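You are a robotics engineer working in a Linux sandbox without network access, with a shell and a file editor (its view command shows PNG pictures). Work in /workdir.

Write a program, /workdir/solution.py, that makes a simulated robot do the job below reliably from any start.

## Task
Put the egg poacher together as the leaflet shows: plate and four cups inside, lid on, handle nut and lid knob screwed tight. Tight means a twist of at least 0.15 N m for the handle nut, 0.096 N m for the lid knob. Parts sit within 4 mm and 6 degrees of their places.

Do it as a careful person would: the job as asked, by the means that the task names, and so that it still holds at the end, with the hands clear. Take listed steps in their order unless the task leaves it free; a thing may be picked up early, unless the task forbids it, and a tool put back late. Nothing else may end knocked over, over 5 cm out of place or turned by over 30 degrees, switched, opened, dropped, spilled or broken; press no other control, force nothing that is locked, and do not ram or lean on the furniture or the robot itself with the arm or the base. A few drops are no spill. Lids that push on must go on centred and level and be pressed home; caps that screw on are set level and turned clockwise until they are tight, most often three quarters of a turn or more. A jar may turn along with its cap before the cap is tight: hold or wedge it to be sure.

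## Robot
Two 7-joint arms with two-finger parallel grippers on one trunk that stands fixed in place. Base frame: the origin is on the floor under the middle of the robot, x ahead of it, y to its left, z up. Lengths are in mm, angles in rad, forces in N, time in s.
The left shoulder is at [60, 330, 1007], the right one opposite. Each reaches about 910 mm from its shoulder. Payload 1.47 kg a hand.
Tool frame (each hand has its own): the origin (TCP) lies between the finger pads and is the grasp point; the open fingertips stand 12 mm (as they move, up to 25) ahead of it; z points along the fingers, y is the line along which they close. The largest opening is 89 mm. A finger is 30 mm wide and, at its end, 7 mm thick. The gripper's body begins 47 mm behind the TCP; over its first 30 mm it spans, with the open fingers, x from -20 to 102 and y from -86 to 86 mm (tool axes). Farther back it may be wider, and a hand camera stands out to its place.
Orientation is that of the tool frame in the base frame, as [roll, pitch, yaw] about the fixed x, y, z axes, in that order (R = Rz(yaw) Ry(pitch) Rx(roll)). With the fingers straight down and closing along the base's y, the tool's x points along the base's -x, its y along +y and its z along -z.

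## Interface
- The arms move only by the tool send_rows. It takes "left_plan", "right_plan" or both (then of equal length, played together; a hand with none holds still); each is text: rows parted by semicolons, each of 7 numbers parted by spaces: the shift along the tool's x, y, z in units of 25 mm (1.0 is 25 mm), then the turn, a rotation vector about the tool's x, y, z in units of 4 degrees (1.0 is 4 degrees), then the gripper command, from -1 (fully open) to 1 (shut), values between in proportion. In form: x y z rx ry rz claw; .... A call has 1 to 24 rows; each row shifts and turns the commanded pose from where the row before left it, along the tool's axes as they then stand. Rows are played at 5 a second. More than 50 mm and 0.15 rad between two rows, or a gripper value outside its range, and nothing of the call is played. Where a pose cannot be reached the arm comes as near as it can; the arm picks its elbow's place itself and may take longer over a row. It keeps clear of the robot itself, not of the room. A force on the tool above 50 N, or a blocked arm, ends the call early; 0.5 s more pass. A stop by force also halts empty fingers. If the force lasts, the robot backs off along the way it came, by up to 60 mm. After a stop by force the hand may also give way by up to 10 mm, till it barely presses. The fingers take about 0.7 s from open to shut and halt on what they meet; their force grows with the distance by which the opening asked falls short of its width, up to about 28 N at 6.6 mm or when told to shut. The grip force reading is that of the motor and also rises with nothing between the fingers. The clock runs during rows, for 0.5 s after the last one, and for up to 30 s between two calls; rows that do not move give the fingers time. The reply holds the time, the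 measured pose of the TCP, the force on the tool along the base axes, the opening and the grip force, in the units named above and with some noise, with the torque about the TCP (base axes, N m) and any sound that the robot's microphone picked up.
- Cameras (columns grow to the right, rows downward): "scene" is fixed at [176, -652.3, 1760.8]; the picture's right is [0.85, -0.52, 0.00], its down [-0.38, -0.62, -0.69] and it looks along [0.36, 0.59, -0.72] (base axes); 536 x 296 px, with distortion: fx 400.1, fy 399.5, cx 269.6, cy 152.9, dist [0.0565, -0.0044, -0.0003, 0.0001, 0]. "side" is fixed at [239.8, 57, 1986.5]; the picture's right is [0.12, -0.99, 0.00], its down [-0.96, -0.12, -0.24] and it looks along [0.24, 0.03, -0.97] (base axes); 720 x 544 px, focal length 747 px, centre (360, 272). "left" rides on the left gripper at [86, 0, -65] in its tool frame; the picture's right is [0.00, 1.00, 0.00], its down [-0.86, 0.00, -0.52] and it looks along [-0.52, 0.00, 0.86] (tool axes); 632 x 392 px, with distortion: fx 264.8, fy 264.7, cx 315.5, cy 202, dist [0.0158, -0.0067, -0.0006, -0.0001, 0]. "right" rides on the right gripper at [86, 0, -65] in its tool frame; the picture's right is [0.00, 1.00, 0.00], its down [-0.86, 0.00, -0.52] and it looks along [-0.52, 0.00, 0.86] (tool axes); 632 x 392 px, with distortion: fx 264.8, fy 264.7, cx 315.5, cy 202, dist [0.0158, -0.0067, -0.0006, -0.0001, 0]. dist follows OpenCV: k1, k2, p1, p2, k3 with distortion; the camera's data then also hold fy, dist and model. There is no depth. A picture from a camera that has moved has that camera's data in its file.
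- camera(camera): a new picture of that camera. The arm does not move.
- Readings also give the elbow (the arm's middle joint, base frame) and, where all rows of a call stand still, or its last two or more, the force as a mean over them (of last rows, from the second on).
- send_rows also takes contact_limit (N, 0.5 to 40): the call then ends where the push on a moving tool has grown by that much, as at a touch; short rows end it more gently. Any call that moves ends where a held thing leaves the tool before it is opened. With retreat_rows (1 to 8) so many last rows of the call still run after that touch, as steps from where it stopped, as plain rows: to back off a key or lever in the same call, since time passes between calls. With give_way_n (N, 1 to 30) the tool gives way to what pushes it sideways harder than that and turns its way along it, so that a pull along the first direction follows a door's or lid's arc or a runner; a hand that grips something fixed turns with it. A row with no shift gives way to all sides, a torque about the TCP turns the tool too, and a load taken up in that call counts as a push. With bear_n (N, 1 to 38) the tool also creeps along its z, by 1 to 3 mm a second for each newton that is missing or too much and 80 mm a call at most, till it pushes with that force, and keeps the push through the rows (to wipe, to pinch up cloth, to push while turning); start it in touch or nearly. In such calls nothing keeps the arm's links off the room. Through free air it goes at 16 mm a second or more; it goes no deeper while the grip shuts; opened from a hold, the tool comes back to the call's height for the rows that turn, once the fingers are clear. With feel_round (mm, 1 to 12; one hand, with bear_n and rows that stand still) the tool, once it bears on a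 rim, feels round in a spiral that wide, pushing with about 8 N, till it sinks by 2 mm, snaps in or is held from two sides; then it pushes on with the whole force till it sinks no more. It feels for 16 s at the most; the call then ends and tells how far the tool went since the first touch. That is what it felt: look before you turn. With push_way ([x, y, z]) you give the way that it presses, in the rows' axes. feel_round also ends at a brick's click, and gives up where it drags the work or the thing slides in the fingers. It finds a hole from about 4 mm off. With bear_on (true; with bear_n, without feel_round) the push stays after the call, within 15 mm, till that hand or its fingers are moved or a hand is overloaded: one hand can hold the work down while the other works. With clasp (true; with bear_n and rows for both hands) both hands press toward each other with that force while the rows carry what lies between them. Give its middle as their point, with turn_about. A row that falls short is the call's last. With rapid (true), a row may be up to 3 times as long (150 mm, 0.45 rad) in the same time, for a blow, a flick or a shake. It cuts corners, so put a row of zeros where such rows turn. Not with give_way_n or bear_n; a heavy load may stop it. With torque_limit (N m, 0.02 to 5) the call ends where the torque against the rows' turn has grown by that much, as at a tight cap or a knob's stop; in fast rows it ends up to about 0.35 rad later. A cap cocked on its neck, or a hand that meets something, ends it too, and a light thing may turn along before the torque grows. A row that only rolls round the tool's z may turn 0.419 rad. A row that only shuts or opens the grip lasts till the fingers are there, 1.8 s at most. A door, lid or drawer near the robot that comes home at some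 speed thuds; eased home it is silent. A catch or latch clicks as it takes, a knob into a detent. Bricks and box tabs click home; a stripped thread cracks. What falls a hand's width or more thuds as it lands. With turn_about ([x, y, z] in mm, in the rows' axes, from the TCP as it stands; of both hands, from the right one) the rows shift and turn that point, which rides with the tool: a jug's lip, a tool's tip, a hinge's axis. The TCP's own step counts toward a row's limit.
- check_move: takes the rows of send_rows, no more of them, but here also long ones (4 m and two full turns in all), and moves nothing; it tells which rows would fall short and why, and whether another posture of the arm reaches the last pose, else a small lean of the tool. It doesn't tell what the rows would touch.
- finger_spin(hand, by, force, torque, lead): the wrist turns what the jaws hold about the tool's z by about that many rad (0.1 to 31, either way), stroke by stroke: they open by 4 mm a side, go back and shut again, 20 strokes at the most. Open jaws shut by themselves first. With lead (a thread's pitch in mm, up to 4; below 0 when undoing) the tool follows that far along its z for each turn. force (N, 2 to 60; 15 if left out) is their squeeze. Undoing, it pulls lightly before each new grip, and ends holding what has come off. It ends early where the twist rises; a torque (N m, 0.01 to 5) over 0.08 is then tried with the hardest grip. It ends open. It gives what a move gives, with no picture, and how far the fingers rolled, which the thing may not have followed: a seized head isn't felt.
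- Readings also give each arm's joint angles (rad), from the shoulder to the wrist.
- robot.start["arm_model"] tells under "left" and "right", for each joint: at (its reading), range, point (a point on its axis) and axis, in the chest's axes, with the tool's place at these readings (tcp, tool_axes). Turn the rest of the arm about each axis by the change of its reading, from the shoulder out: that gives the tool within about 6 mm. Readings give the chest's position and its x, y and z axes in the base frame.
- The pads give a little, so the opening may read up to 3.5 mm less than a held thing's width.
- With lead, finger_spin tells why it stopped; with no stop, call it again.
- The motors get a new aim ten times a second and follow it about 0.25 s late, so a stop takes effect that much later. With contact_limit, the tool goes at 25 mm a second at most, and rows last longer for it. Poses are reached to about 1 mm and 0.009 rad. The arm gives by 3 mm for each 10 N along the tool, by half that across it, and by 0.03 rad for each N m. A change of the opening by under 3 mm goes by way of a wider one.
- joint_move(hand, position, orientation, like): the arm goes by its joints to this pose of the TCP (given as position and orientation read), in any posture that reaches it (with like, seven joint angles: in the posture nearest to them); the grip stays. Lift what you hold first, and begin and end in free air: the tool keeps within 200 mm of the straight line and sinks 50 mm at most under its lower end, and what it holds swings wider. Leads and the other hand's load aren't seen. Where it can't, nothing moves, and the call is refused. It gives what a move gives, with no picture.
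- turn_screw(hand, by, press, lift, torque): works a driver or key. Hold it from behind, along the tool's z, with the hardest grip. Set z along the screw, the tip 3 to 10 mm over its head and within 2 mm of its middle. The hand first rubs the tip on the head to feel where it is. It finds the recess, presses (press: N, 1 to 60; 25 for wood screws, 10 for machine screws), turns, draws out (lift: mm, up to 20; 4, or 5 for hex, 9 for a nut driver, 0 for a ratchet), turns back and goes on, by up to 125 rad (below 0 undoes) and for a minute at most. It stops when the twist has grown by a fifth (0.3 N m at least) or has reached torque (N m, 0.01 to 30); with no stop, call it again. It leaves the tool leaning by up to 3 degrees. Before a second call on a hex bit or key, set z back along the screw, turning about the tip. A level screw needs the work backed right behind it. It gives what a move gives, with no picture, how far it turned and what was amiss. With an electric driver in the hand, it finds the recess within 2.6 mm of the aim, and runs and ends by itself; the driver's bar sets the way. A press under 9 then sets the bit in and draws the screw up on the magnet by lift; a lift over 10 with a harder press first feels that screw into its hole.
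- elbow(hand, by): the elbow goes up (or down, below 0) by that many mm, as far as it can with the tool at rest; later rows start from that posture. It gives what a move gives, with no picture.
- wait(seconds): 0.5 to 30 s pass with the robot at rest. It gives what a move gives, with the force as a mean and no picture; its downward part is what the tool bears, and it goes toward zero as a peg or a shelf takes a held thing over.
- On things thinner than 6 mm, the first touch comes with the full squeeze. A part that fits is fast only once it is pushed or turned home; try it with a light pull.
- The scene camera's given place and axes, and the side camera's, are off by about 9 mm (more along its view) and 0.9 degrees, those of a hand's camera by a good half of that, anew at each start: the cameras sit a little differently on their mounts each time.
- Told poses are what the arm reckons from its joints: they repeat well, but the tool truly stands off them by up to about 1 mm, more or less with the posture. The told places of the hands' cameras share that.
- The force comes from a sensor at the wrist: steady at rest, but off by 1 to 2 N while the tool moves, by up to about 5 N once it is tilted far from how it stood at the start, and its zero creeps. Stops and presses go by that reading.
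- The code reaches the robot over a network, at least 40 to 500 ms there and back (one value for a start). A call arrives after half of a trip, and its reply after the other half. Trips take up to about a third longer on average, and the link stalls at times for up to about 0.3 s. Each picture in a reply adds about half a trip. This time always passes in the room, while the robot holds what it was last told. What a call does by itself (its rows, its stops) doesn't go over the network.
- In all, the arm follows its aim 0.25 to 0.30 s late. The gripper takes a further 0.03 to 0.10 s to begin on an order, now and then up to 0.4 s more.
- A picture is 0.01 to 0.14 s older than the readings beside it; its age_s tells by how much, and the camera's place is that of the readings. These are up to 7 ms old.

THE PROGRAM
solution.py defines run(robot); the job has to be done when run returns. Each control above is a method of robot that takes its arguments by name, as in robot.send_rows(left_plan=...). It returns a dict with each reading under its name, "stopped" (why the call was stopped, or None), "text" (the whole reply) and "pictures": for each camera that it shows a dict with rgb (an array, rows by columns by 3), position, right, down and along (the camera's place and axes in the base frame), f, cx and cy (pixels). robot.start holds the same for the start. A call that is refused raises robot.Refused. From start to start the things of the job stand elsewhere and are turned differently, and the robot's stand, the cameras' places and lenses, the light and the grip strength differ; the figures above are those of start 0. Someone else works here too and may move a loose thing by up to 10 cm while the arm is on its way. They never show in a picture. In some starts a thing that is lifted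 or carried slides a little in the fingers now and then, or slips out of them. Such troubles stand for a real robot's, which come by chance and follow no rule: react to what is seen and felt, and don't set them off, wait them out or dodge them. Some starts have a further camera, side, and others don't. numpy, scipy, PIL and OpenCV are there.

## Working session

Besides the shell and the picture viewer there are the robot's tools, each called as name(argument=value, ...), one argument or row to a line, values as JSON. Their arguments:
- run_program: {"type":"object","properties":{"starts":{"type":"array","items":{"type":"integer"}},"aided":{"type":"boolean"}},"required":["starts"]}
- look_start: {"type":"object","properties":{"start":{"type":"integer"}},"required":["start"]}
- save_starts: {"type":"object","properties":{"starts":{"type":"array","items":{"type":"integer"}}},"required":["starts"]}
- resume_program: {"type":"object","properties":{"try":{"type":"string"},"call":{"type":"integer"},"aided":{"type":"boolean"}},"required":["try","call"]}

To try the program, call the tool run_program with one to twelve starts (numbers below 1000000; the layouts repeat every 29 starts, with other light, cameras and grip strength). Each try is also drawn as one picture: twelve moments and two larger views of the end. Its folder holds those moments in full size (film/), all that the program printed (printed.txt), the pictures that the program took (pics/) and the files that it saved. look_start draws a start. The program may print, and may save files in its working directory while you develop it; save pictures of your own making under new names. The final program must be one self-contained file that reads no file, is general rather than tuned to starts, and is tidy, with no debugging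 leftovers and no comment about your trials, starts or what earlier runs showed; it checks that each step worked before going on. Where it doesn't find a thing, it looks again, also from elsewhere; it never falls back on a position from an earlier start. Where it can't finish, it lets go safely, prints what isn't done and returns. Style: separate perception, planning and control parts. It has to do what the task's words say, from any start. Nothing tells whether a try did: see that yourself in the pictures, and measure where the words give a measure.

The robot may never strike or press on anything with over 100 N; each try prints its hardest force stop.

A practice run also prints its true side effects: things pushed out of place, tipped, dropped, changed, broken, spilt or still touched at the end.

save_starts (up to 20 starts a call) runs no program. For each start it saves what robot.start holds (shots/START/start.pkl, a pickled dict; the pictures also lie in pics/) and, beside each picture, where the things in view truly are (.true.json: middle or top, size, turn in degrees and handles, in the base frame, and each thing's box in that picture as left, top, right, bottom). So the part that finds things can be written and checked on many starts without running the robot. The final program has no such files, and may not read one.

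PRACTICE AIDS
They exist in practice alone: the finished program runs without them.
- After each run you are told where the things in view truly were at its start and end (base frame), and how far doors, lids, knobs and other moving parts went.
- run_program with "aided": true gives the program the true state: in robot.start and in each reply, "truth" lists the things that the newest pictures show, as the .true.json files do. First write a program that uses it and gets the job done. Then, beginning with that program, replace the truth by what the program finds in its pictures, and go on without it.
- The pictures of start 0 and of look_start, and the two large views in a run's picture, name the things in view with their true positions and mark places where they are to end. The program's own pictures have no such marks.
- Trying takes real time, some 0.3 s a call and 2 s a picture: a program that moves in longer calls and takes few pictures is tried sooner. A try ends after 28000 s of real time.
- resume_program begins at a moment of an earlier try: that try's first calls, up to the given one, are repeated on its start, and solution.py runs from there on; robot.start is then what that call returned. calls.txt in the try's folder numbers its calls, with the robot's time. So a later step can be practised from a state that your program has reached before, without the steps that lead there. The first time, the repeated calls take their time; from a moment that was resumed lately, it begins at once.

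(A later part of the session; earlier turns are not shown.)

```bash
cd /workdir/dev; cat parts/32_look.py parts/34_skills.py parts/40_job.py
```

```text
class Mover:
    """Takes the arms across the scene, with the idle one out of the way."""

    def __init__(self, scene, arms):
        self.scene, self.arms = scene, arms

    def travel(self, arm, goal, alone=True):
        for other in self.arms:
            if alone and other is not arm:
                self.go_home(other)
        if not arm.can_follow(arm.through(route(self.scene, arm, goal))):
            self.untangle(arm)
        for attempt in range(4):
            nearly_there = attempt and norm(arm.pose.p - goal.p) < 10
            arm.play(arm.through([goal] if nearly_there else route(self.scene, arm, goal)))
            self.check_load(arm)
            if arm.stopped:
                raise Trouble(f"the {arm.side} arm was stopped on its way")
            if norm(arm.pose.p - goal.p) < 2.5 and arm.pose.angle_to(goal) < 1.5 * DEG:
                return
            arm.aim = arm.pose
        raise Trouble(f"the {arm.side} arm did not get where it was sent")

    def untangle(self, arm):
        """Brings an arm whose elbow has wandered round back into its preferred posture."""
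        arm.move(arm.chain.drawn_in(arm.aim.at_height(arm.home.p[2])))
        for _ in range(2):
            self.check_load(arm)
            with contextlib.suppress(Trouble):
                arm.jump(arm.home)
                break
            arm.move(arm.home)
        self.check_load(arm)

    def go_home(self, arm):
        if not arm.at_home:
            self.travel(arm, arm.home, alone=False)

    def check_load(self, arm):
        for thing in self.scene.riders(arm):
            if arm.opening < arm.grip.hold.width - 4.5:
                thing.attach(None)
                raise Trouble(f"the {thing.part.name} slipped out of the fingers")


def survey(arms):
    """Looks over the counter with both hands, measuring how their cameras sit on the way."""
    views, boards, looking_down = [], [], tool_axes(0, lean_towards(X, 31 * DEG))
    for arm in arms:
        arm.move(arm.aim.at_height(1130))
    for arm in arms:
        arm.jump(Pose(610 * X + 290 * arm.outward + 1220 * Z, looking_down) @ Pose(-CAMERA_ON_TOOL.p))
        arm.play([arm.aim])
        views.append(arm.view())
    rough = find_board(views)
    for arm, overview in zip(arms, views[:]):
        place, round_views = (rough.p - 50 * X + 300 * arm.outward + 250 * Z), []
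        for twist in np.array([-130, -45, 45, 130]) * DEG:
            arm.move(Pose(place, tool_axes(arm.chain.bearing(place) + twist)))
            round_views.append(arm.view())
        arm.mount, board, _ = calibrate(round_views, rough)
        overview.remount(arm.mount)
        arm.move(arm.home)
        views += round_views
        boards.append(board)
    return read_scene(views, Pose.upright(np.mean([board.p for board in boards], 0), np.mean([board.yaw for board in boards])))


class Lookout:
    """Takes the cameras to where they are needed, and keeps the scene up to date."""

    def __init__(self, scene, arms, mover):
        self.scene, self.arms, self.mover = scene, arms, mover
        self.assembly_seen_by, self.searches = None, 0

    def _views(self, arm, target, subjects, distance, count):
        views, screen = [], Screen(self.scene.without(*subjects).points)
        arm.asked_opening = arm.FULL_OPENING
        for tool in viewpoints(self.scene, arm, target, screen, distance, count):
            self.mover.travel(arm, tool)
            views.append(arm.view())
        return views

    def _look_closely(self, thing):
        """Follows a loose thing up from where it was last seen until it is in the middle of the views."""
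        part = thing.part
        for _ in range(3):
            expected = thing.middle
            target = thing.pose @ (30 * X) if part is HANDLE else expected
            views = self._views(nearest_arm(self.arms, target), target, [thing], 140 + 0.8 * part.box[1, 1], 3)
            fit = refind(views, self.scene, thing) if views else None
            if fit is None:
                return False
            thing.pose = fit.pose
            if level_distance(thing.middle, expected) < 35:
                return True
        return False

    def _search(self, thing):
        """Looks over the whole counter, each time from elsewhere; gives the likeliest poses of the thing."""
        self.searches += 1
        views, others = [], self.scene.without(thing)
        for arm, (x, y) in itertools.product(self.arms, ((-140, 340), (60, 170))):
            target = self.scene.board.p + x * X + y * arm.outward + 70 * towards(2.4 * self.searches)
            views += self._views(arm, target, self.scene.things, 330, 2)
        views = unobstructed(views, self.scene, thing)
        fits = [fit_at(views, thing.part, place, others)
                for place in likely_places(views, thing.part, others, self.scene.middle, WHOLE_COUNTER, 3)]
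        return [fit.pose for fit in fits if convincing(fit, 0.15)]

    def locate(self, thing):
        """Finds how a loose thing lies, also if it has been moved or has fallen."""
        if self._look_closely(thing):
            return
        for _ in range(2):
            for thing.pose in self._search(thing):
                if self._look_closely(thing):
                    return
        raise Trouble(f"the {thing.part.name} was not found")

    def confirm(self, arm, thing, spread):
        """Checks in one picture that a thing is still there, and corrects its pose."""
        fit = track([arm.view()], self.scene, thing, spread)
        if fit.count > 30:
            if not convincing(fit):
                raise Trouble(f"the {thing.part.name} is not where it was")
            thing.pose = fit.pose

    def in_hand(self, arm, thing):
        """Measures how a thing sits between the fingers; gives the view."""
        view = arm.view()
        fit = track_in_hand(view, self.scene, thing, Pose(thing.pose @ arm.grip.centre, arm.pose.R))
        if fit.score < 0.18:
            raise Trouble(f"the {thing.part.name} has shifted too far in the fingers")
        thing.pose = fit.pose
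        return view

    def confirm_assembly(self, view):
        fit = assembly_fit([view], self.scene, (1, 1, 0.3, 0, 0, 0.5)).search().polish()
        if fit.count > 150 and fit.score < 0.12:
            raise Trouble("the pan is not where it was")

    def measure_assembly(self, arm, target):
        """Measures where the pan stands, with a close look at that point of it; gives the views."""
        pan = self.scene.the(PAN)
        local = pan.pose.inverse() @ target
        for distance in (185, 300, 185, 185):
            target = pan.pose @ local
            views = self._views(arm, target, [pan] + self.scene.riders(pan), distance, 3)
            fit = refind_assembly(views, self.scene)
            if fit.score > 0.2:
                pan.pose = fit.pose
                if distance < 200 and level_distance(pan.pose @ local, target) < 40:
                    self.assembly_seen_by = arm
                    return views
        raise Trouble("the pan was not found")
class Hands:
    """Picks things up, puts them down, seats them and screws them on."""

    PECKS = np.vstack([0 * X, 1.3 * towards(full_circle(6)), 2.6 * towards(full_circle(10))])

    def __init__(self, scene, mover, lookout):
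        self.scene, self.mover, self.lookout = scene, mover, lookout

    def approach(self, thing, plan, alone=True):
        """Brings the open fingers round a thing, looking twice on the way that it is still there."""
        arm, grip, handed = plan.arm, plan.grip, isinstance(thing.host, Arm)
        arm.asked_opening = grip.hold.width + plan.gap
        self.mover.travel(arm, (thing.pose @ grip.pose).backed(HOVER), alone and not handed)
        for back in (12, 0):
            self.lookout.confirm(arm, thing, np.full(6, 1.5) if handed else (1.5, 1.5, 0.2, 0.3, 0.3, 1.5))
            tool = (thing.pose @ grip.pose).backed(back)
            if not arm.move(tool, step=5 if back else 2, contact_limit=4):
                arm.move(arm.aim.backed(1.0))
                if norm(arm.pose.p - tool.p) > 4:
                    raise Trouble(f"the hand met something on its way to the {thing.part.name}")
        arm.settle(tool.at_height(arm.aim.p[2]))

    def _shut(self, thing, plan):
        hold = plan.grip.hold
        if abs(plan.arm.set_opening(max(hold.width - hold.squeeze, 0)) - hold.width) > 4:
            plan.arm.set_opening(hold.width + plan.gap)
            raise Trouble(f"the fingers did not close on the {thing.part.name}")

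    def grasp(self, thing, plan):
        arm, grip = plan.arm, plan.grip
        self.approach(thing, plan)
        self._shut(thing, plan)
        arm.grip = grip
        thing.attach(arm)
        thing.local = thing.local.shifted((FINGER_OFFSET - thing.local @ grip.centre) * Y)

    def pick(self, thing, plan):
        self.grasp(thing, plan)
        plan.arm.move(plan.arm.chain.drawn_in(plan.arm.aim.shifted(25 * Z)), step=8)

    def release(self, arm, thing, pose, host=None):
        """Lets go of a thing, which is then expected at that pose."""
        thing.host = host
        thing.pose = pose
        arm.set_opening(arm.grip.hold.width + 7)

    def put_down(self, arm, thing, goal):
        tool = goal @ arm.grip.pose
        self.mover.travel(arm, tool.shifted(20 * Z))
        arm.move(tool.shifted(-4 * Z), step=1.5, contact_limit=3)
        self.mover.check_load(arm)
        self.release(arm, thing, goal)
        arm.back_off()

    def hand_over(self, thing, giving, taking):
        self.pick(thing, giving)
        self.mover.travel(giving.arm, giving.goal @ giving.grip.pose)
        self.lookout.in_hand(giving.arm, thing)
        self.mover.travel(taking.arm, (thing.pose @ taking.grip.pose).backed(2 * HOVER), alone=False)
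        self.grasp(thing, taking)
        giving.arm.set_opening(giving.grip.hold.width + 16)
        giving.arm.back_off(2 * HOVER)

    def slide(self, thing, plan):
        self.grasp(thing, plan)
        plan.arm.move(plan.arm.aim.shifted((plan.goal.p - thing.pose.p) * [1, 1, 0]), step=4, contact_limit=15)
        self.release(plan.arm, thing, Pose.upright(thing.pose.p, thing.pose.yaw).at_height(plan.goal.p[2]))
        plan.arm.back_off()

    def seat(self, thing, plan, step):
        """Brings a held thing over its seat and lowers it in, trying beside the spot where it catches."""
        arm = plan.arm
        self.mover.travel(arm, (plan.goal @ plan.grip.pose).shifted(step.hover * Z))
        self.lookout.confirm_assembly(self.lookout.in_hand(arm, thing))
        tool = plan.goal @ thing.local.inverse()
        if step.thread:
            tool = plan.goal @ Pose(R=plan.grip.pose.R) @ Pose(-thing.local.p)
        height = step.entry + 1
        for nudge in self.PECKS:
            above = tool.shifted(nudge + (height + 2.5) * Z)
            arm.play(arm.through([arm.aim.at_height(max(arm.aim.p[2], above.p[2])), above], step=5))
            arm.settle(above)
            if arm.move(arm.aim.at_height(tool.p[2] - 6), step=1.2, contact_limit=step.push):
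                raise Trouble(f"the {thing.part.name} did not meet its seat")
            self.mover.check_load(arm)
            height = arm.pose.p[2] - tool.p[2]
            if height < step.slack:
                return
        raise Trouble(f"the {thing.part.name} would not go in")

    @contextlib.contextmanager
    def holding(self, thing, plan):
        """Keeps a thing still with one hand while the other one works on it."""
        try:
            self.approach(thing, plan, alone=False)
            self._shut(thing, plan)
            yield
        finally:
            plan.arm.set_opening(plan.grip.hold.width + plan.gap)
            plan.arm.back_off()

    def screw(self, thing, plan, step):
        """Runs a part that sits on its stud, between the open fingers, down the thread and tightens it."""
        arm, host = plan.arm, self.scene.the(step.host)
        self._centre_on(thing, plan)
        thing.pose = thing.pose.at_height((host.pose @ step.seats[0]).p[2])
        left = 2 * np.pi * step.thread / THREAD_PITCH - 0.6
        while left > 0.3:
            rolled, stop = arm.spin(by=min(left, 20.0), lead=THREAD_PITCH, torque=0.08)
            left = 0 if stop else left - max(rolled, 1.0)
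        tight_strokes = (twist for twist in self._strokes(thing, plan, step) if twist >= step.twist)
        proofs = list(itertools.islice(tight_strokes, 3))
        arm.set_opening(plan.grip.hold.width + 9)
        arm.aim = arm.pose
        if len(proofs) < 3:
            raise Trouble(f"the {thing.part.name} did not come tight")

    def _centre_on(self, thing, plan):
        """Sets the open fingers evenly round a part on its stud."""
        self.lookout.confirm(plan.arm, thing, (1, 1, 0.2, 0.3, 0.3, 0))
        tool = Pose(thing.pose.p + plan.grip.pose.p[2] * Z, tool_axes(plan.arm.aim.yaw)) @ Pose(-FINGER_OFFSET)
        plan.arm.move(tool, step=2)
        plan.arm.settle(tool)

    def _strokes(self, thing, plan, step):
        """Turns the part on in short strokes with the hardest grip; gives the twist at rest after each."""
        arm, pressing = plan.arm, {"bear_n": step.press} if step.press else {}
        for _ in range(5):
            arm.set_opening(plan.grip.hold.width + 9)
            arm.aim = arm.pose
            arm.move(Pose(arm.aim.p, tool_axes(arm.chain.bearing(arm.aim.p) + 30 * DEG)))
            self._centre_on(thing, plan)
            idle = arm.torque[2]
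            self._shut(thing, plan)
            for _ in range(15):
                arm.play(3 * [arm.aim] + 2 * [arm.aim @ Pose(R=rotation(10 * DEG * Z))], **pressing)
                yield arm.torque[2] - idle
# ======================================================================================
# The job
# ======================================================================================

class Job:
    """Follows the leaflet, checking each step and trying it again if need be."""

    ATTEMPTS = 8

    def __init__(self, robot):
        link = Link(robot)
        self.arms = [Arm(link, side) for side in SIDES]
        self.scene = survey(self.arms)
        self.mover = Mover(self.scene, self.arms)
        self.lookout = Lookout(self.scene, self.arms, self.mover)
        self.hands = Hands(self.scene, self.mover, self.lookout)
        self.done = []

    def assemble(self):
        self._persist(self._prepare)
        for step in STEPS:
            for _ in self.scene.all(step.part):
                self._persist(self._fit, step)

    def _persist(self, action, *arguments):
        for attempts_left in reversed(range(self.ATTEMPTS)):
            try:
                self.empty_hands()
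                for arm in sorted(self.arms, key=lambda arm: arm.at_home):
                    if arm.tangled:
                        self.mover.untangle(arm)
                return action(*arguments)
            except Trouble as trouble:
                self.lookout.assembly_seen_by = None
                for arm in self.arms:
                    if not arm.at_home:
                        arm.back_off()
                if not attempts_left:
                    raise
                print(f"Trying again: {trouble}.")

    def empty_hands(self):
        for arm in self.arms:
            for thing in self.scene.riders(arm):
                self._put_down(arm, thing)

    def _planner(self, thing, step=None):
        return TransferPlanner(self.scene, self.arms, thing, step)

    def _prepare(self):
        """Draws the pan within reach, and clears the place under its handle."""
        pan = self.scene.the(PAN)
        stud = pan.pose @ (PAN_STUD + 70 * Z)
        self.lookout.measure_assembly(nearest_arm(self.arms, stud), stud)
        self._draw_pan_near()
        for thing in self.scene.without(pan, self.scene.the(HANDLE)).things:
            if cKDTree(handle_place(self.scene)[:, :2]).query(thing.points[:, :2])[0].min() < 10:
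                self.lookout.locate(thing)
                self._park(thing)

    def _draw_pan_near(self):
        pan = self.scene.the(PAN)
        plan = screwing_strain(self.arms, pan.pose) > 1.2 and self._planner(pan).sliding()
        if plan:
            self.hands.slide(pan, plan)
            self.lookout.measure_assembly(arm_by_the_stud(self.arms, pan.pose), pan.pose @ (PAN_STUD + 70 * Z))

    def _put_down(self, arm, thing, step=None):
        goal = self._planner(thing, step).putting_down(arm, arm.grip)
        if goal is None:
            raise Trouble(f"there is no place to put the {thing.part.name} down")
        self.hands.put_down(arm, thing, goal)

    def _park(self, thing, step=None):
        """Stands a thing upright on a free spot, by way of the other hand if it lies too far over."""
        planner = self._planner(thing, step)
        plan = planner.parking()
        if plan:
            self.hands.pick(thing, plan)
            self.hands.put_down(plan.arm, thing, plan.goal)
            return
        plans = planner.handover()
        if plans is None:
            raise Trouble(f"no way was found to take the {thing.part.name}")
        self.hands.hand_over(thing, *plans)
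        self._put_down(plans[1].arm, thing, step)

    def _plan_fitting(self, thing, step):
        """Finds the thing and a way to fit it, parking it first where that makes it easier."""
        for most_cost in (4, DEAD_END, DEAD_END):
            self.lookout.locate(thing)
            plan = self._planner(thing, step).fitting()
            if plan and plan.cost < most_cost:
                return plan
            self._park(thing, step)
        raise Trouble(f"no way was found to fit the {thing.part.name}")

    def _fit(self, step):
        host = self.scene.the(step.host)
        thing = min((thing for thing in self.scene.all(step.part) if thing not in self.done),
                    key=lambda thing: level_distance(thing.middle, host.middle))
        if thing.host is not host:
            arm = self._put_on(thing, host, step)
        elif step.thread:
            arm = self._screw_again(thing, step)
        else:
            arm = nearest_arm(self.arms, thing.middle)
        self._check(arm, thing, step)
        self.done.append(thing)

    def _put_on(self, thing, host, step):
        self._draw_pan_near()
        plan = self._plan_fitting(thing, step)
        if self.lookout.assembly_seen_by is not plan.arm:
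            seat = host.pose.inverse() @ plan.goal
            self.lookout.measure_assembly(plan.arm, plan.goal.p)
            plan.goal = host.pose @ seat
        self.hands.pick(thing, plan)
        self.hands.seat(thing, plan, step)
        self.hands.release(plan.arm, thing, Pose(thing.pose.p, plan.goal.R).at_height(plan.goal.p[2] + step.thread), host)
        if step.thread:
            self._screw(thing, plan, step)
        plan.arm.back_off()
        return plan.arm

    def _screw(self, thing, plan, step):
        helper = next(arm for arm in self.arms if arm is not plan.arm)
        hold = step.steadied and self._planner(thing.host).holding(helper, thing.pose.p)
        with self.hands.holding(thing.host, hold) if hold else contextlib.nullcontext():
            self.hands.screw(thing, plan, step)

    def _screw_again(self, thing, step):
        self._check(nearest_arm(self.arms, thing.middle), thing, step, step.thread)
        plan = self._planner(thing, step).fitting()
        if plan is None:
            raise Trouble(f"the {thing.part.name} is out of reach")
        self.hands.approach(thing, plan)
        self._screw(thing, plan, step)
        plan.arm.back_off()
        return plan.arm

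    def _check(self, arm, thing, step, may_stand_off=0.0):
        """Looks whether the thing sits on its seat; if not, it counts as loose again."""
        thing.local = step.nearest_seat(thing.local).shifted(may_stand_off / 2 * Z)
        views = self.lookout.measure_assembly(arm, thing.pose.p)
        fit = track(views, self.scene, thing, (1.5, 1.5, 1.5 + step.thread / 3, 3, 3, 3), thing.pose)
        thing.pose = fit.pose
        aside, above, turn = step.misfit(thing.local)
        if not convincing(fit) or aside > 3 or above > 3.5 + step.thread or turn > (10 if thing.part in SAGGING else 5) * DEG:
            thing.attach(None)
        if thing.host is None or step.thread and above > 2 + may_stand_off:
            raise Trouble(f"the {thing.part.name} does not sit right")

    def stand_clear(self):
        """Puts down what is still held, and takes the hands back to where they began."""
        for arm in self.arms:
            with contextlib.suppress(Trouble):
                self.empty_hands()
                self.mover.go_home(arm)
        for arm in self.arms:
            with contextlib.suppress(Trouble):
                self.mover.travel(arm, arm.first_pose, alone=False)


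def run(robot):
    job = Job(robot)
    try:
        job.assemble()
    except Trouble as trouble:
        undone = [thing.part.name for step in STEPS for thing in job.scene.all(step.part) if thing not in job.done]
        print(f"Not fitted: {', '.join(undone)}; {trouble}.")
    job.stand_clear()
```

```bash
cd /workdir/dev; cat common.py t_hand.py exp/trace.py ed.py build.py; ls /workdir/runs | tr '\n' ' '; du -sh /workdir/runs; df -h /workdir | tail -1
```

```text
import pickle, json, glob, numpy as np
def load(s):
    return pickle.load(open(f'/workdir/shots/{s}/start.pkl','rb'))
def truth(s):
    out={}
    for f in glob.glob(f'/workdir/shots/{s}/pics/*.true.json'):
        for t in json.load(open(f))['things']:
            out[(t['name'],tuple(t['centre']))]=t
    return list(out.values())
def shots(s,run='005'):
    d=pickle.load(open(f'/workdir/runs/{run}_start{s}/shots.pkl','rb')); return d['shots'],d['extra']
S5=[1,2,3,4,18,19,20,25,26,28]
np.set_printoptions(suppress=True,precision=2,linewidth=200)
def mkview(p,mount=np.zeros(6)):
    import lib
    v=lib.View(p,p['opening'],mount); v.tag=p['tag']; v.side=p['side']; v.raw=p['rgb']; return v
import cv2
def views5(s):
    C=pickle.load(open('/workdir/dev/cal5.pkl','rb')); S,T=shots(s)
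    return [mkview(p,C[s,p['side']]) for p in S],T
def zoom(v,centre,half,size=450,pts=(),gain=1,lines=(),col=(0,0,255)):
    """crop round pixel (or 3D point, half in mm) with 3D points overlaid; BGR"""
    centre=np.array(centre,float)
    if len(centre)==3:
        half=half*265/((centre-v.camera.p)@v.camera.z); centre=v.project(centre)
    k=size/(2*half); M=np.array([[k,0,size/2-k*centre[0]],[0,k,size/2-k*centre[1]]])
    im=cv2.warpAffine(v.raw[...,::-1].copy(),M,(size,size),flags=cv2.INTER_CUBIC)
    if gain!=1: im=np.uint8(255*(im/255.)**(1/gain))
    if len(pts):
        for u in v.project(np.array(pts,float))*k+M[:,2]: cv2.circle(im,tuple(np.int32(u*8)),7,col,-1,cv2.LINE_AA,3)
    for l in lines:
        cv2.polylines(im,[np.int32((v.project(np.array(l,float))*k+M[:,2])*8)],False,(0,255,0),1,cv2.LINE_AA,3)
    return im
def scene_of(s):
    import lib
    d=pickle.load(open(f'/workdir/dev/scenes/scene{s}.pkl','rb')); P=lambda m: lib.Pose(m[:3,3],m[:3,:3]); sc=lib.Scene(P(d['board']),P(d['leaflet']))
    parts={p.name:p for p in (lib.PAN,lib.HANDLE,lib.NUT,lib.PLATE,lib.CUP,lib.LID,lib.KNOB)}
    sc.things=[lib.Thing(parts[n],P(m)) for n,m in d['things']]; return sc
def ps(p): return f'{p.p.round(1)} yaw {np.degrees(p.yaw):.1f} tilt {np.degrees(p.tilt):.1f}'
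def PM(m):
    import lib; return lib.Pose(m[:3,3],m[:3,:3])
def scene_from(d):
    import lib
    sc=lib.Scene(PM(d['board']),PM(d['leaflet'])); parts={p.name:p for p in lib.SEARCH_ORDER}
    sc.things=[lib.Thing(parts[n],PM(m)) for n,m,h in d['things']]
    for t,(n,m,h) in zip(sc.things,d['things']):
        t.held=h if isinstance(h,str) else None
        if isinstance(h,int): t.attach(sc.things[h])
    return sc
def run_views(run):
    out={}; f=open(glob.glob(f'/workdir/runs/{run}*/views.pkl')[0] if '_' not in run else f'/workdir/runs/{run}/views.pkl','rb')
    while True:
        try: p=pickle.load(f)
        except EOFError: return out
        out[p['n']]=p
def rv(p):
    p=dict(p); p['rgb']=cv2.imdecode(p['rgb'],1); p['tag']=p['n']; return mkview(p,p['mount'])
import sys,re,time
from lib import *; from common import *
NAMES={PAN:'poacher pan',HANDLE:'pan handle',NUT:'handle nut',PLATE:'cup plate',CUP:'egg cup',LID:'poacher lid',KNOB:'lid knob'}
np.set_printoptions(precision=1)
for run in sys.argv[1:]:
    V=run_views(run); n0=0
    for n,p in V.items():
        if not p['state']: continue
        sc=scene_from(p['state']); th=[t for t in sc.things if t.held==p['side']]
        if not th: continue
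        th=th[0]; v=rv(p); tool=PM(p['tool']); c=min((th.pose@np.array(h.centre,float) for h in th.part.holds),key=lambda c:norm(c-tool@(15*Z)))
        t0=time.time(); f=track_in_hand(v,sc,th,Pose(c,tool.R)); dt=time.time()-t0; m=f.pose@th.part.middle
        T=[t for t in p['truth'] if t['name']==NAMES[th.part]]; t=min(T,key=lambda t:norm(m-t['centre'])); e=m-t['centre']; wide=f.spread[0]>2; n0+=1
        if wide or norm(e)>2.8 or abs(f.pose.tilt/DEG-t['tilt'])>2.2 or f.score<0.25: print(run[4:],n,th.part.name,'WIDE' if wide else '','s%.2f'%f.score,'moved',f.pose.p-th.pose.p,'err',e,'tilt %.1f/%d'%(f.pose.tilt/DEG,t['tilt']),'%.1fs'%dt,flush=True)
    print(run,n0)
import pickle, time, traceback, os
np.set_printoptions(suppress=True,precision=1,linewidth=250)
LOG=open('log.txt','w'); NC=[0]; NP=[0]; LINK=[None]; SHOTS=[]; TRUTH={}; DEPTH=[0]; JOB=[None]
def log(*a): print(f'{NC[0]:4d}/{NP[0]:3d}'+' '*DEPTH[0],*a,file=LOG,flush=True)
NAMES={PAN:'poacher pan',HANDLE:'pan handle',NUT:'handle nut',PLATE:'cup plate',CUP:'egg cup',LID:'poacher lid',KNOB:'lid knob'}
def ps(p): return f'{p.p} y{p.yaw/DEG:.0f} t{p.tilt/DEG:.1f}'
def vs_truth(part,pose):
    T=[t for t in LINK[0].readings.get('truth',[]) if t['name']==NAMES[part]]; m=pose@part.middle
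    if not T: return ''
    t=min(T,key=lambda t:norm(m-t['centre'])); return f"| err {m-t['centre']} y{t['yaw']:.0f} t{t['tilt']:.0f}"
def show(v):
    if isinstance(v,Fit): return f'fit {ps(v.pose)} s{v.score:.2f} n{v.count} ch{v.change[:3]}{v.change[3:]/DEG} '+((f'c{colour_share(v.views,v.shape,v.pose):.2f} ' if v.shape.colour else '')+vs_truth(v.shape,v.pose) if v.shape in NAMES else vs_truth(PAN,v.pose))
    if isinstance(v,Transfer):
        t=v.goal@v.grip.pose; return f'<{v.arm.side} c{v.cost:.1f} gap{v.gap} w{v.grip.hold.width} g{v.grip.pose.p} lean{180-t.tilt/DEG:.0f} tw{v.arm.chain.twist(t)/DEG:.0f} -> {ps(v.goal)}>'
    if isinstance(v,Thing): return v.part.name
    if isinstance(v,Step): return 'step '+v.part.name
    if isinstance(v,Arm): return v.side
    if isinstance(v,Pose): return ps(v)
    return ''
_call=Link.call
def call(self,control,**kw):
    LINK[0]=self; r=_call(self,control,**kw); NC[0]+=1
    side=kw.get('hand') or kw.get('camera') or ('left' if 'left_plan' in kw else 'right')
    if control=='camera': self.last=r['pictures'][side]; NP[0]+=1
    elif control=='check_move':
        if 'every row is in reach' not in r['text']: log('  CHECK',r['text'][:200].replace('\n',' '))
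    elif r['stopped'] or control in('finger_spin','joint_move') or 'out of reach' in r['text']:
        log('  .',control,{k:v for k,v in kw.items() if k in('by','contact_limit','bear_n')},str(r['stopped']).replace('the force on the tool changed by as much as was asked','touch').split('; the comm')[0].replace('stopped in ','')[:110],'OUT OF REACH'*('out of reach' in r['text']),r.get('fingers rolled',''),'p',np.array(r[side+'_position']),'F',r[side+'_ft_force'],'Tz',r[side+'_wrist_torque'][2],'op',r[side+'_opening'])
    for l in r['text'].split('\n'):
        if 'sound' in l or 'heard' in l: log('  SOUND',l[:150])
    return r
Link.call=call
def state(job):
    sc=job.scene; idx=lambda h: None if h is None else (h.side if isinstance(h,Arm) else sc.things.index(h))
    return dict(board=sc.board.matrix,leaflet=sc.leaflet.matrix,things=[(t.part.name,t.pose.matrix,idx(t.host)) for t in sc.things])
_view=Arm.view
def view(self):
    v=_view(self); p=dict(self.link.last); p['rgb']=cv2.imencode('.png',p['rgb'])[1]
    p.update(opening=self.opening,side=self.side,mount=self.mount,truth=self.link.readings.get('truth'),state=state(JOB[0]) if JOB[0] else None,n=NP[0],tool=self.pose.matrix)
    pickle.dump(p,open('views.pkl','ab')); return v
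Arm.view=view
def trace(owner,name,after=None,before=True):
    f=getattr(owner,name) if owner else globals()[name]
    def g(*a,**k):
        head=name+' '+' '.join(filter(None,[show(v) for v in a if before or isinstance(v,Thing)]))
        if before: log(head)
        DEPTH[0]+=1; t0=time.process_time()
        try: r=f(*a,**k)
        except Trouble as e:
            if not hasattr(e,'seen'): log('TROUBLE',e); e.seen=1
            raise
        finally: DEPTH[0]-=1
        dt=time.process_time()-t0
        if after or not before: log(' =',head if not before else name,show(r) or ('None' if r is None and not after else ''),after(*a) if after else '','%.0fs'%dt if dt>6 else '')
        return r
    setattr(owner,name,g) if owner else globals().update({name:g})
for n in ('refind','track','refind_assembly','track_in_hand'): trace(None,n,before=False)
for n in ('locate','_search'): trace(Lookout,n)
for n in ('put_down','hand_over','slide','screw'): trace(Hands,n)
_strokes=Hands._strokes
def strokes(self,thing,plan,step):
    out=[]
    try:
        for t in _strokes(self,thing,plan,step): out.append('%d@%s'%(t*100,rel(step))); yield t
    finally: log('  strokes',*out)
def rel(step):
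    T={t['name']:t for t in LINK[0].readings.get('truth',[])}
    try: return '%.0f'%((T[NAMES[step.host]]['yaw']-T[NAMES[step.part]]['yaw']-REL0[0]+180)%360-180)
    except KeyError: return ''
Hands._strokes=strokes; REL0=[0]; _screw=Hands.screw
def screw(self,thing,plan,step):
    REL0[0]=0; REL0[0]=float(rel(step) or 0); return _screw(self,thing,plan,step)
Hands.screw=screw
trace(Hands,'grasp',lambda s,t,p:f'op {p.arm.opening} local {(p.grip.pose@t.local).p}')
trace(Hands,'seat',lambda s,t,p,st:f'at {t.pose.p-p.goal.p} F {p.arm.force}',before=False)
for n in ('parking','handover','putting_down'): trace(TransferPlanner,n,before=False)
trace(Job,'_check',lambda s,a,t,st,*_:'misfit %s'%(np.array(st.misfit(t.local))/[1,1,DEG]),before=False)
_persist=Job._persist
def persist(self,action,*a):
    JOB[0]=self; link=self.arms[0].link
    if action.__name__=='_prepare':
        log('board',ps(self.scene.board),[a.offset for a in self.arms])
        for t in self.scene.things: log('  ',t.part.name,ps(t.pose))
    self.arms[0].play([self.arms[0].aim])
    pickle.dump(dict(state(self),readings={k:v for k,v in link.readings.items() if k!='pictures'},arms=[(a.offset,a.mount,a.aim.matrix,a.asked_opening) for a in self.arms],n=NC[0],np=NP[0]),open(f'state{NC[0]}.pkl','wb'))
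    log('=====',action.__name__,*map(show,a),'t=%.0f'%link.readings['time']); return _persist(self,action,*a)
Job._persist=persist
_run=run
def run(robot):
    try: _run(robot)
    except Exception: log(traceback.format_exc()); print(traceback.format_exc()[-600:])
    log('END t=%.0f cpu=%.0f'%(LINK[0].readings['time'],time.process_time()))
def sub(f,a,b,n=1):
    import glob
    f=f if '/' in f or f.endswith('.py') else glob.glob(f'/workdir/dev/parts/{f}*')[0]
    s=open(f).read(); assert a in s,(f,a); open(f,'w').write(s.replace(a,b,n))
import glob,sys
s='\n\n'.join(open(f).read() for f in sorted(glob.glob('/workdir/dev/parts/*.py')))
open('/workdir/dev/lib.py','w').write(s)
for f in sys.argv[1:]: s+='\n\n'+open(f).read()
open('/workdir/solution.py','w').write(s)
003_start0 004_start3 005_start1 005_start13 005_start18 005_start19 005_start2 005_start20 005_start25 005_start26 005_start28 005_start3 005_start4 005_start5 006_start3 007_start3 008_start3 009_start3 010_start3 011_start3 012_start3 013_start3 014_start3 015_start13 016_start9 017_start1 017_start18 017_start2 018_start2 019_start2 020_start2 021_start16 021_start17 021_start7 021_start9 022_start30 022_start31 022_start33 022_start34 022_start42 022_start43 022_start47 022_start48 022_start49 022_start51 022_start55 022_start57 2.4G	/workdir/runs
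/dev/vda        252G  3.9G   78G   5% /
```

```bash
cd /workdir/dev; cat exp/e11.py; cat t_det.py
```

```text
VAR=[None]
_run2=run
def run(robot):
    n=[t for t in robot.start['truth'] if t['name']=='poacher pan'][0]['centre']
    VAR[0]={29:'A',-71:'B',-21:'C',-121:'D'}[int(n[1])]
    STEPS[:]=STEPS[1:2] if VAR[0]=='A' else STEPS[:2]
    _run2(robot)
def screw(self,thing,plan,step):
    a=arm=plan.arm; link=a.link; pan=self.scene.the(PAN)
    T=lambda n:[t for t in link.readings['truth'] if t['name']==n][0]
    total=[0,None]
    def st(tag):
        n,p=T('handle nut'),T('poacher pan'); rel=n['yaw']-p['yaw']
        if total[1] is not None: total[0]-=(rel-total[1]+180)%360-180
        total[1]=rel
        log(tag,'turned %.0f'%total[0],'z',n['centre'][2],n['foot_top_z'],'pan %.0f'%p['yaw'],'Tz %.2f'%a.torque[2],'Fz',a.force[2],'op',a.opening)
    def hold():
        b=[x for x in self.mover.arms if x is not a][0]; pl=TransferPlanner(self.scene,self.mover.arms,pan).holding(b,thing.pose.p); log('hold',show(pl))
        b.asked_opening=26; self.mover.travel(b,(pan.pose@pl.grip.pose).backed(HOVER),alone=False)
        f=track([b.view()],self.scene,pan,(1.5,1.5,.2,.3,.3,.5)); b.move(f.pose@pl.grip.pose,step=5,contact_limit=4); b.settle(f.pose@pl.grip.pose); b.set_opening(0); log('held',b.opening,b.force)
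    if VAR[0] in 'BD': hold()
    self.lookout.confirm(arm, thing, (0.7, 0.7, 0.2, 0.3, 0.3, 0)); st('begin')
    tool = Pose.upright(thing.pose.p, thing.pose.yaw) @ plan.grip.pose
    arm.move(tool, step=2); arm.settle(tool)
    thing.pose = thing.pose.at_height((pan.pose @ step.seats[0]).p[2])
    left=2*np.pi*5.75
    while left>0.3:
        rolled, stop = arm.spin(by=min(left, 20.0), lead=THREAD_PITCH, torque=0.08); left = 0 if stop else left - max(rolled, 1.0)
    def quick(deg,rows=1,rest=0): a.play([a.aim.turned(-deg*DEG*min(row/rows,1)*Z) for row in range(1,rows+1+rest)])
    for k in range(22):
        a.set_opening(32); a.move(Pose(a.aim.p,tool_axes(a.chain.bearing(a.aim.p)+10*DEG)))
        self.lookout.confirm(arm, thing, (1, 1, 0.2, 0.3, 0.3, 0))
        h=heading_and_lean(a.aim.R)[0]/DEG; R=tool_axes((h-(h-T('handle nut')['yaw'])%45)*DEG)
        P=Pose(thing.pose.p+plan.grip.pose.p[2]*Z,R)@Pose(-FINGER_OFFSET); a.move(P); a.settle(P); st('open'); a.set_opening(0); t0=total[0]
        for i in range(5):
            t1=total[0]
            if VAR[0]=='D': quick(20)
            else: quick(10,1,1)
            st('  step')
            if total[0]-t1<5: break
    a.set_opening(32); a.back_off()
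Hands.screw=screw
Job._check=lambda *a: None
import sys,time
from lib import *; from common import *; from mont import mont
NAMES={PAN:'poacher pan',HANDLE:'pan handle',NUT:'handle nut',PLATE:'cup plate',CUP:'egg cup',LID:'poacher lid',KNOB:'lid knob'}
for s in map(int,sys.argv[1:]):
    t0=time.time(); A,T=views5(s); V=[v for v in A if isinstance(v.tag,str)]; b=[np.array(t['centre']) for t in T if 'board' in t['name']][0]
    f=find_leaflet(V,Pose(b-Z)); sc=Scene(Pose(b-Z),f.pose); o=f'{s} leaf {f.score:.2f} {(f.pose.p-b)[:2].round()}'
    for part in (PAN,PLATE,LID,CUP,HANDLE,KNOB,NUT):
        n=4 if part is CUP else 1; TT=[t for t in T if t['name']==NAMES[part]]
        P=likely_places(V,part,sc,b-45*X,np.array([355,590,0]),n+1)
        
        for pl in P[:n]:
            t=min(TT,key=lambda t:level_distance(pl.p,np.array(t['centre'])))
            f=identify(best_views(V,pl.p+765*Z,6 if part is PAN else 3),part,pl,sc); th=Thing(part,f.pose); sc.things.append(th)
            vs=[v for v in A if not isinstance(v.tag,str) and norm(v.tag[1]-t['centre'])<1]
            g=identify(vs,part,Pose.upright(th.middle,f.pose.yaw),sc) if vs else f
            e1,e2=(norm(h.pose@part.middle-t['centre']) for h in (f,g))
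            o+=f' {g.score:.2f}'; th.pose=g.pose
            if part is HANDLE: o+=' (flip %.0f %.0f)'%tuple(evidence(*match(vs,part.features,g.pose@Pose(R=rotation(X*a)))) for a in (0,np.pi))
            if e2>3.6 or abs(g.pose.tilt/DEG-t['tilt'])>2.5: o+=f' [{part.name} {f.score:.2f} e{e1:.0f} t{f.pose.tilt/DEG:.0f} > {g.score:.2f} e{e2:.0f} t{g.pose.tilt/DEG:.0f}/{t["tilt"]}]'
    print(o,'%.0fs'%(time.time()-t0),flush=True)
    pickle.dump(dict(board=sc.board.matrix,leaflet=sc.leaflet.matrix,things=[(t.part.name,t.pose.matrix) for t in sc.things]),open(f'scenes/scene{s}.pkl','wb'))
```

```bash
cd /workdir/runs; sed -n 1,75p 022_start51/log.txt | cut -c1-210
```

```text
   3/  0   . joint_move {} None   p [ 569.2  290.  1119.6] F [-0.2, -0.1, -0.6] Tz 0.0 op 88.9
   6/  1   . joint_move {} None   p [ 570.2 -290.1 1119.6] F [0.4, 0.1, -0.1] Tz -0.02 op 88.9
  26/ 10 board [595.   29.5 750.1] y-0 t0.0 [array([ 0.9, -1.5,  0. ]), array([-0.3,  0.6,  0.4])]
  26/ 10    pan [595.    4.6 750.4] y-90 t0.0
  26/ 10    plate [404.3 235.5 745.8] y-86 t4.4
  26/ 10    lid [627.4 264.5 750.3] y0 t0.0
  26/ 10    cup [ 579.1 -423.2  739.9] y97 t0.0
  26/ 10    cup [ 577.6 -204.2  749.8] y-69 t0.0
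  26/ 10    cup [ 702.5 -169.2  749.7] y20 t0.0
  26/ 10    cup [ 787.2 -261.1  739.8] y-82 t0.0
  26/ 10    handle [ 418.8 -378.2  756.1] y99 t118.8
  26/ 10    lid knob [473.8 374.9 750.1] y-0 t0.0
  26/ 10    handle nut [429.9 -28.7 739.9] y0 t0.0
  27/ 10 ===== _prepare t=89
  37/ 13  = refind_assembly  fit [594.7   5.7 750. ] y-90 t0.0 s0.42 n2031 ch[-0.3  1.1 -0.4][ 0.  -0.   0.1] | err [-0.3  1.4 -0. ] y-90 t0  
  37/ 13 locate cup
  46/ 16   = refind cup fit [ 577.8 -204.2  750.1] y-69 t0.0 s0.60 n730 ch[-0.   0.1 -0. ][-0.   0.   0.2] c0.76 | err [-0.2  0.7  0.1] y-159 t0  
  46/ 16  = parking  <right c0.0 gap20 w57.6 g[-0.4  0.  44.5] lean0 tw-7 -> [ 460.  -500.   740.1] y-120 t0.0>  
  46/ 16 grasp cup <right c0.0 gap20 w57.6 g[-0.4  0.  44.5] lean0 tw-7 -> [ 460.  -500.   740.1] y-120 t0.0>
  49/ 17   = track cup fit [ 577.8 -204.3  750.1] y-69 t0.1 s0.59 n249 ch[-0.  -0.1 -0. ][-0.1  0.  -0.1] c0.91 | err [-0.2  0.7  0.1] y-159 t0  
  51/ 18   = track cup fit [ 577.4 -204.4  750.1] y-69 t0.1 s0.60 n246 ch[-0.4 -0.1  0. ][-0.   0.1  0.1] c0.88 | err [-0.5  0.6  0.1] y-159 t0  
  57/ 18  = grasp  op 58.9 local [-0.1 -0.8 -0.8] 
  58/ 18 put_down right cup [ 460.  -500.   740.1] y-120 t0.0
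  61/ 18    . send_rows {'contact_limit': 3} row 16 (right hand): touch   p [ 459.8 -500.9  784.9] F [-0.1, -0.4, 0.3] Tz 0.0 op 58.9
  64/ 18 ===== _fit step handle t=159
  64/ 18 locate handle
  73/ 21   = refind handle fit [ 419.2 -378.6  754.9] y98 t115.0 s0.30 n1022 ch[ 0.  -0.  -0.1][ 0.1 -0.   0. ] c0.75 | err [-2.4  0.2  0.4] y99 t90  12s
  73/ 21  = parking  None  
  73/ 21  = handover    
  73/ 21 hand_over handle <right c1.0 gap20 w23.4 g[135.   14.9  -9. ] lean76 tw109 -> [590.3  -0.  869.8] y180 t75.5> <left c1.0 gap16 w23.4 g[95.  -0.4 17.4] lean76 tw70 -> [590.3  -0.  869.8] y180 t75.5>
  73/ 21  grasp handle <right c1.0 gap20 w23.4 g[135.   14.9  -9. ] lean76 tw109 -> [590.3  -0.  869.8] y180 t75.5>
  76/ 22    = track handle fit [ 420.  -378.8  754.9] y98 t115.0 s0.23 n361 ch[ 0.8 -0.2 -0. ][0. 0. 0.] c0.79 | err [-1.6  0.   0.4] y99 t90  
  78/ 23    = track handle fit [ 423.4 -378.   754.7] y99 t115.0 s0.47 n197 ch[ 1.7  0.6 -0. ][0.1 0.  1.3] c0.79 | err [0.1 0.6 0.4] y99 t90  
  84/ 23   = grasp  op 23.8 local [ 0.4 -0.5 -0. ] 
  88/ 24   = track handle fit [589.    1.6 869.1] y-178 t75.0 s0.51 n46 ch[ 0.1  0.  -0.1][-0.   0.9 -0. ] c0.82 | err [0.  1.4 0.7] y-179 t114  
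  91/ 24  grasp handle <left c1.0 gap16 w23.4 g[95.  -0.4 17.4] lean76 tw70 -> [590.3  -0.  869.8] y180 t75.5>
  94/ 25    = track handle fit [592.4  -0.8 870. ] y-178 t74.2 s0.40 n298 ch[ 2.6 -2.4  0.2][ 0.5 -0.9 -0. ] c0.66 | err [ 2.4 -0.5  1. ] y-179 t114  
  96/ 26    = track handle fit [591.7  -2.2 869.7] y-180 t75.2 s0.36 n249 ch[-0.2 -0.1  0. ][-0.8  0.5 -0.6] c0.65 | err [ 2.2 -0.6  1. ] y-179 t114  
 102/ 26   = grasp  op 22.2 local [-0.2 -0.2  0.2] 
 104/ 26  = putting_down  [407.2  38.8 751.8] y-150 t0.0  
 104/ 26 put_down left handle [407.2  38.8 751.8] y-150 t0.0
 109/ 26    . send_rows {'contact_limit': 3} row 16 (left hand): touch   p [323.7  -8.2 770.4] F [0.0, 0.2, 0.4] Tz 0.0 op 22.2
 111/ 26 locate handle
 120/ 29   = refind handle fit [405.9  39.4 752. ] y-150 t162.0 s0.51 n1024 ch[-0.9  0.1 -0.3][3.1 1.5 0.4] c0.73 | err [ 1.  -1.8  0.6] y-149 t163  
 120/ 29  = parking  None  
 120/ 29  = handover    
 120/ 29 hand_over handle <right c0.8 gap20 w23.4 g[ 95.    4.9 -16.7] lean82 tw-39 -> [535.   -0.1 895.2] y180 t82.5> <left c0.8 gap16 w23.4 g[135.   -0.4  17.4] lean82 tw43 -> [535.   -0.1 895.2] y180 t82.5>
 120/ 29  grasp handle <right c0.8 gap20 w23.4 g[ 95.    4.9 -16.7] lean82 tw-39 -> [535.   -0.1 895.2] y180 t82.5>
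 127/ 30    = track handle fit [404.9  41.5 751.9] y-149 t162.0 s0.57 n307 ch[-0.8  1.8  0. ][-0.1  0.1  0.2] c0.77 | err [ 0.2 -0.   0.6] y-149 t163  
 129/ 31    = track handle fit [404.9  41.5 751.8] y-149 t162.1 s0.53 n294 ch[ 0.1 -0.2  0. ][-0.1  0.   0.2] c0.74 | err [ 0.3 -0.2  0.7] y-149 t163  
 131/ 31   = grasp  op 22.6 local [-0.2  0.1 -0.4] 
 135/ 32   = track handle fit [534.6  -1.4 894.9] y180 t82.5 s0.38 n176 ch[-0.3 -0.1 -0.7][ 0.   0.2 -0.1] c0.80 | err [0.1 0.  0.5] y180 t77  
 138/ 32  grasp handle <left c0.8 gap16 w23.4 g[135.   -0.4  17.4] lean82 tw43 -> [535.   -0.1 895.2] y180 t82.5>
 141/ 33    = track handle fit [535.1  -0.3 895.6] y-179 t82.5 s0.53 n174 ch[ 1.4 -0.8  0.6][-0.   0.   1.2] c0.76 | err [ 0.6 -0.5  1.2] y180 t77  
 143/ 34    = track handle fit [534.9  -0.8 896. ] y-180 t82.5 s0.56 n151 ch[-0.3  0.1  0.3][ 0.  -0.1 -0.4] c0.73 | err [ 0.4 -0.4  1.5] y180 t77  
 147/ 34   = grasp  op 24.2 local [-0.3 -0.   0.2] 
 149/ 34  = putting_down  [407.2  38.8 751.8] y-150 t0.0  
 149/ 34 put_down left handle [407.2  38.8 751.8] y-150 t0.0
 155/ 34    . send_rows {'contact_limit': 3} row 13 (left hand): touch   p [288.2 -25.6 771.2] F [0.2, 0.1, -0.3] Tz -0.01 op 23.8
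 157/ 34 locate handle
 166/ 37   = refind handle fit [407.5  38.  751.6] y-150 t18.3 s0.52 n959 ch[-0.1 -0.  -0.3][-0.9 -0.6 -0.4] c0.73 | err [ 1.  -2.2  0.4] y-150 t17  
 166/ 37 grasp handle <right c3.1 gap12 w26 g[ 0.  -0.4 22.9] lean0 tw69 -> [ 594.9 -122.3  819.5] y-90 t0.0>
 172/ 38   = track handle fit [406.3  40.6 751.6] y-150 t18.3 s0.48 n327 ch[-0.9  2.2  0. ][-0.  -0.   0.3] c0.76 | err [0.1 0.  0.4] y-150 t17  
 174/ 39   = track handle fit [406.3  40.4 751.6] y-150 t18.3 s0.43 n238 ch[-0.3  0.1  0. ][-0.   0.  -0.3] c0.73 | err [-0.2  0.2  0.4] y-150 t17  
 180/ 39  = grasp  op 26.1 local [-0.4 -0.  -0.3] 
 184/ 40   = track handle fit [ 595.4 -122.3  859.1] y-90 t3.1 s0.35 n123 ch[-0.1 -0.2  0.2][-0.   3.   0.1] c0.50 | err [-0.8  0.3  1.7] y-90 t4  
 189/ 40    . send_rows {'contact_limit': 6} row 8 (right hand): touch   p [ 595.6 -121.8  843. ] F [-0.4, -0.4, 0.5] Tz 0.01 op 26.1
 189/ 40  = seat handle  at [0.6 0.5 0.6] F [-0.4 -0.4  0.5] 
 200/ 43   = refind_assembly  fit [594.7   5.6 749.8] y-90 t0.0 s0.38 n2500 ch[-0.  -0.1 -0.1][-0.  -0.  -0.1] | err [-0.3  1.2 -0.2] y-90 t0  
 200/ 43   = track handle fit [ 595.  -122.4  821. ] y-90 t7.2 s0.52 n885 ch[-0.1  0.3  1.7][-0.8  7.2  0.3] c0.81 | err [ 0.3  0.7 -0.7] y-90 t7  
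 200/ 43  = _check handle  misfit [0.3 1.7 7.2] 
 201/ 43 ===== _fit step handle nut t=422
 201/ 43 locate handle nut
 210/ 46   = refind handle nut fit [429.8 -27.4 740.1] y0 t0.0 s0.46 n301 ch[-0. -0.  0.][-0.  0. -0.] c0.60 | err [-0.2  0.6  0.5] y60 t0  
 210/ 46  = parking  <right c1.0 gap20 w22.4 g[-8.   0.4 30.4] lean0 tw0 -> [ 460.  -100.   750.1] y30 t0.0>  
```

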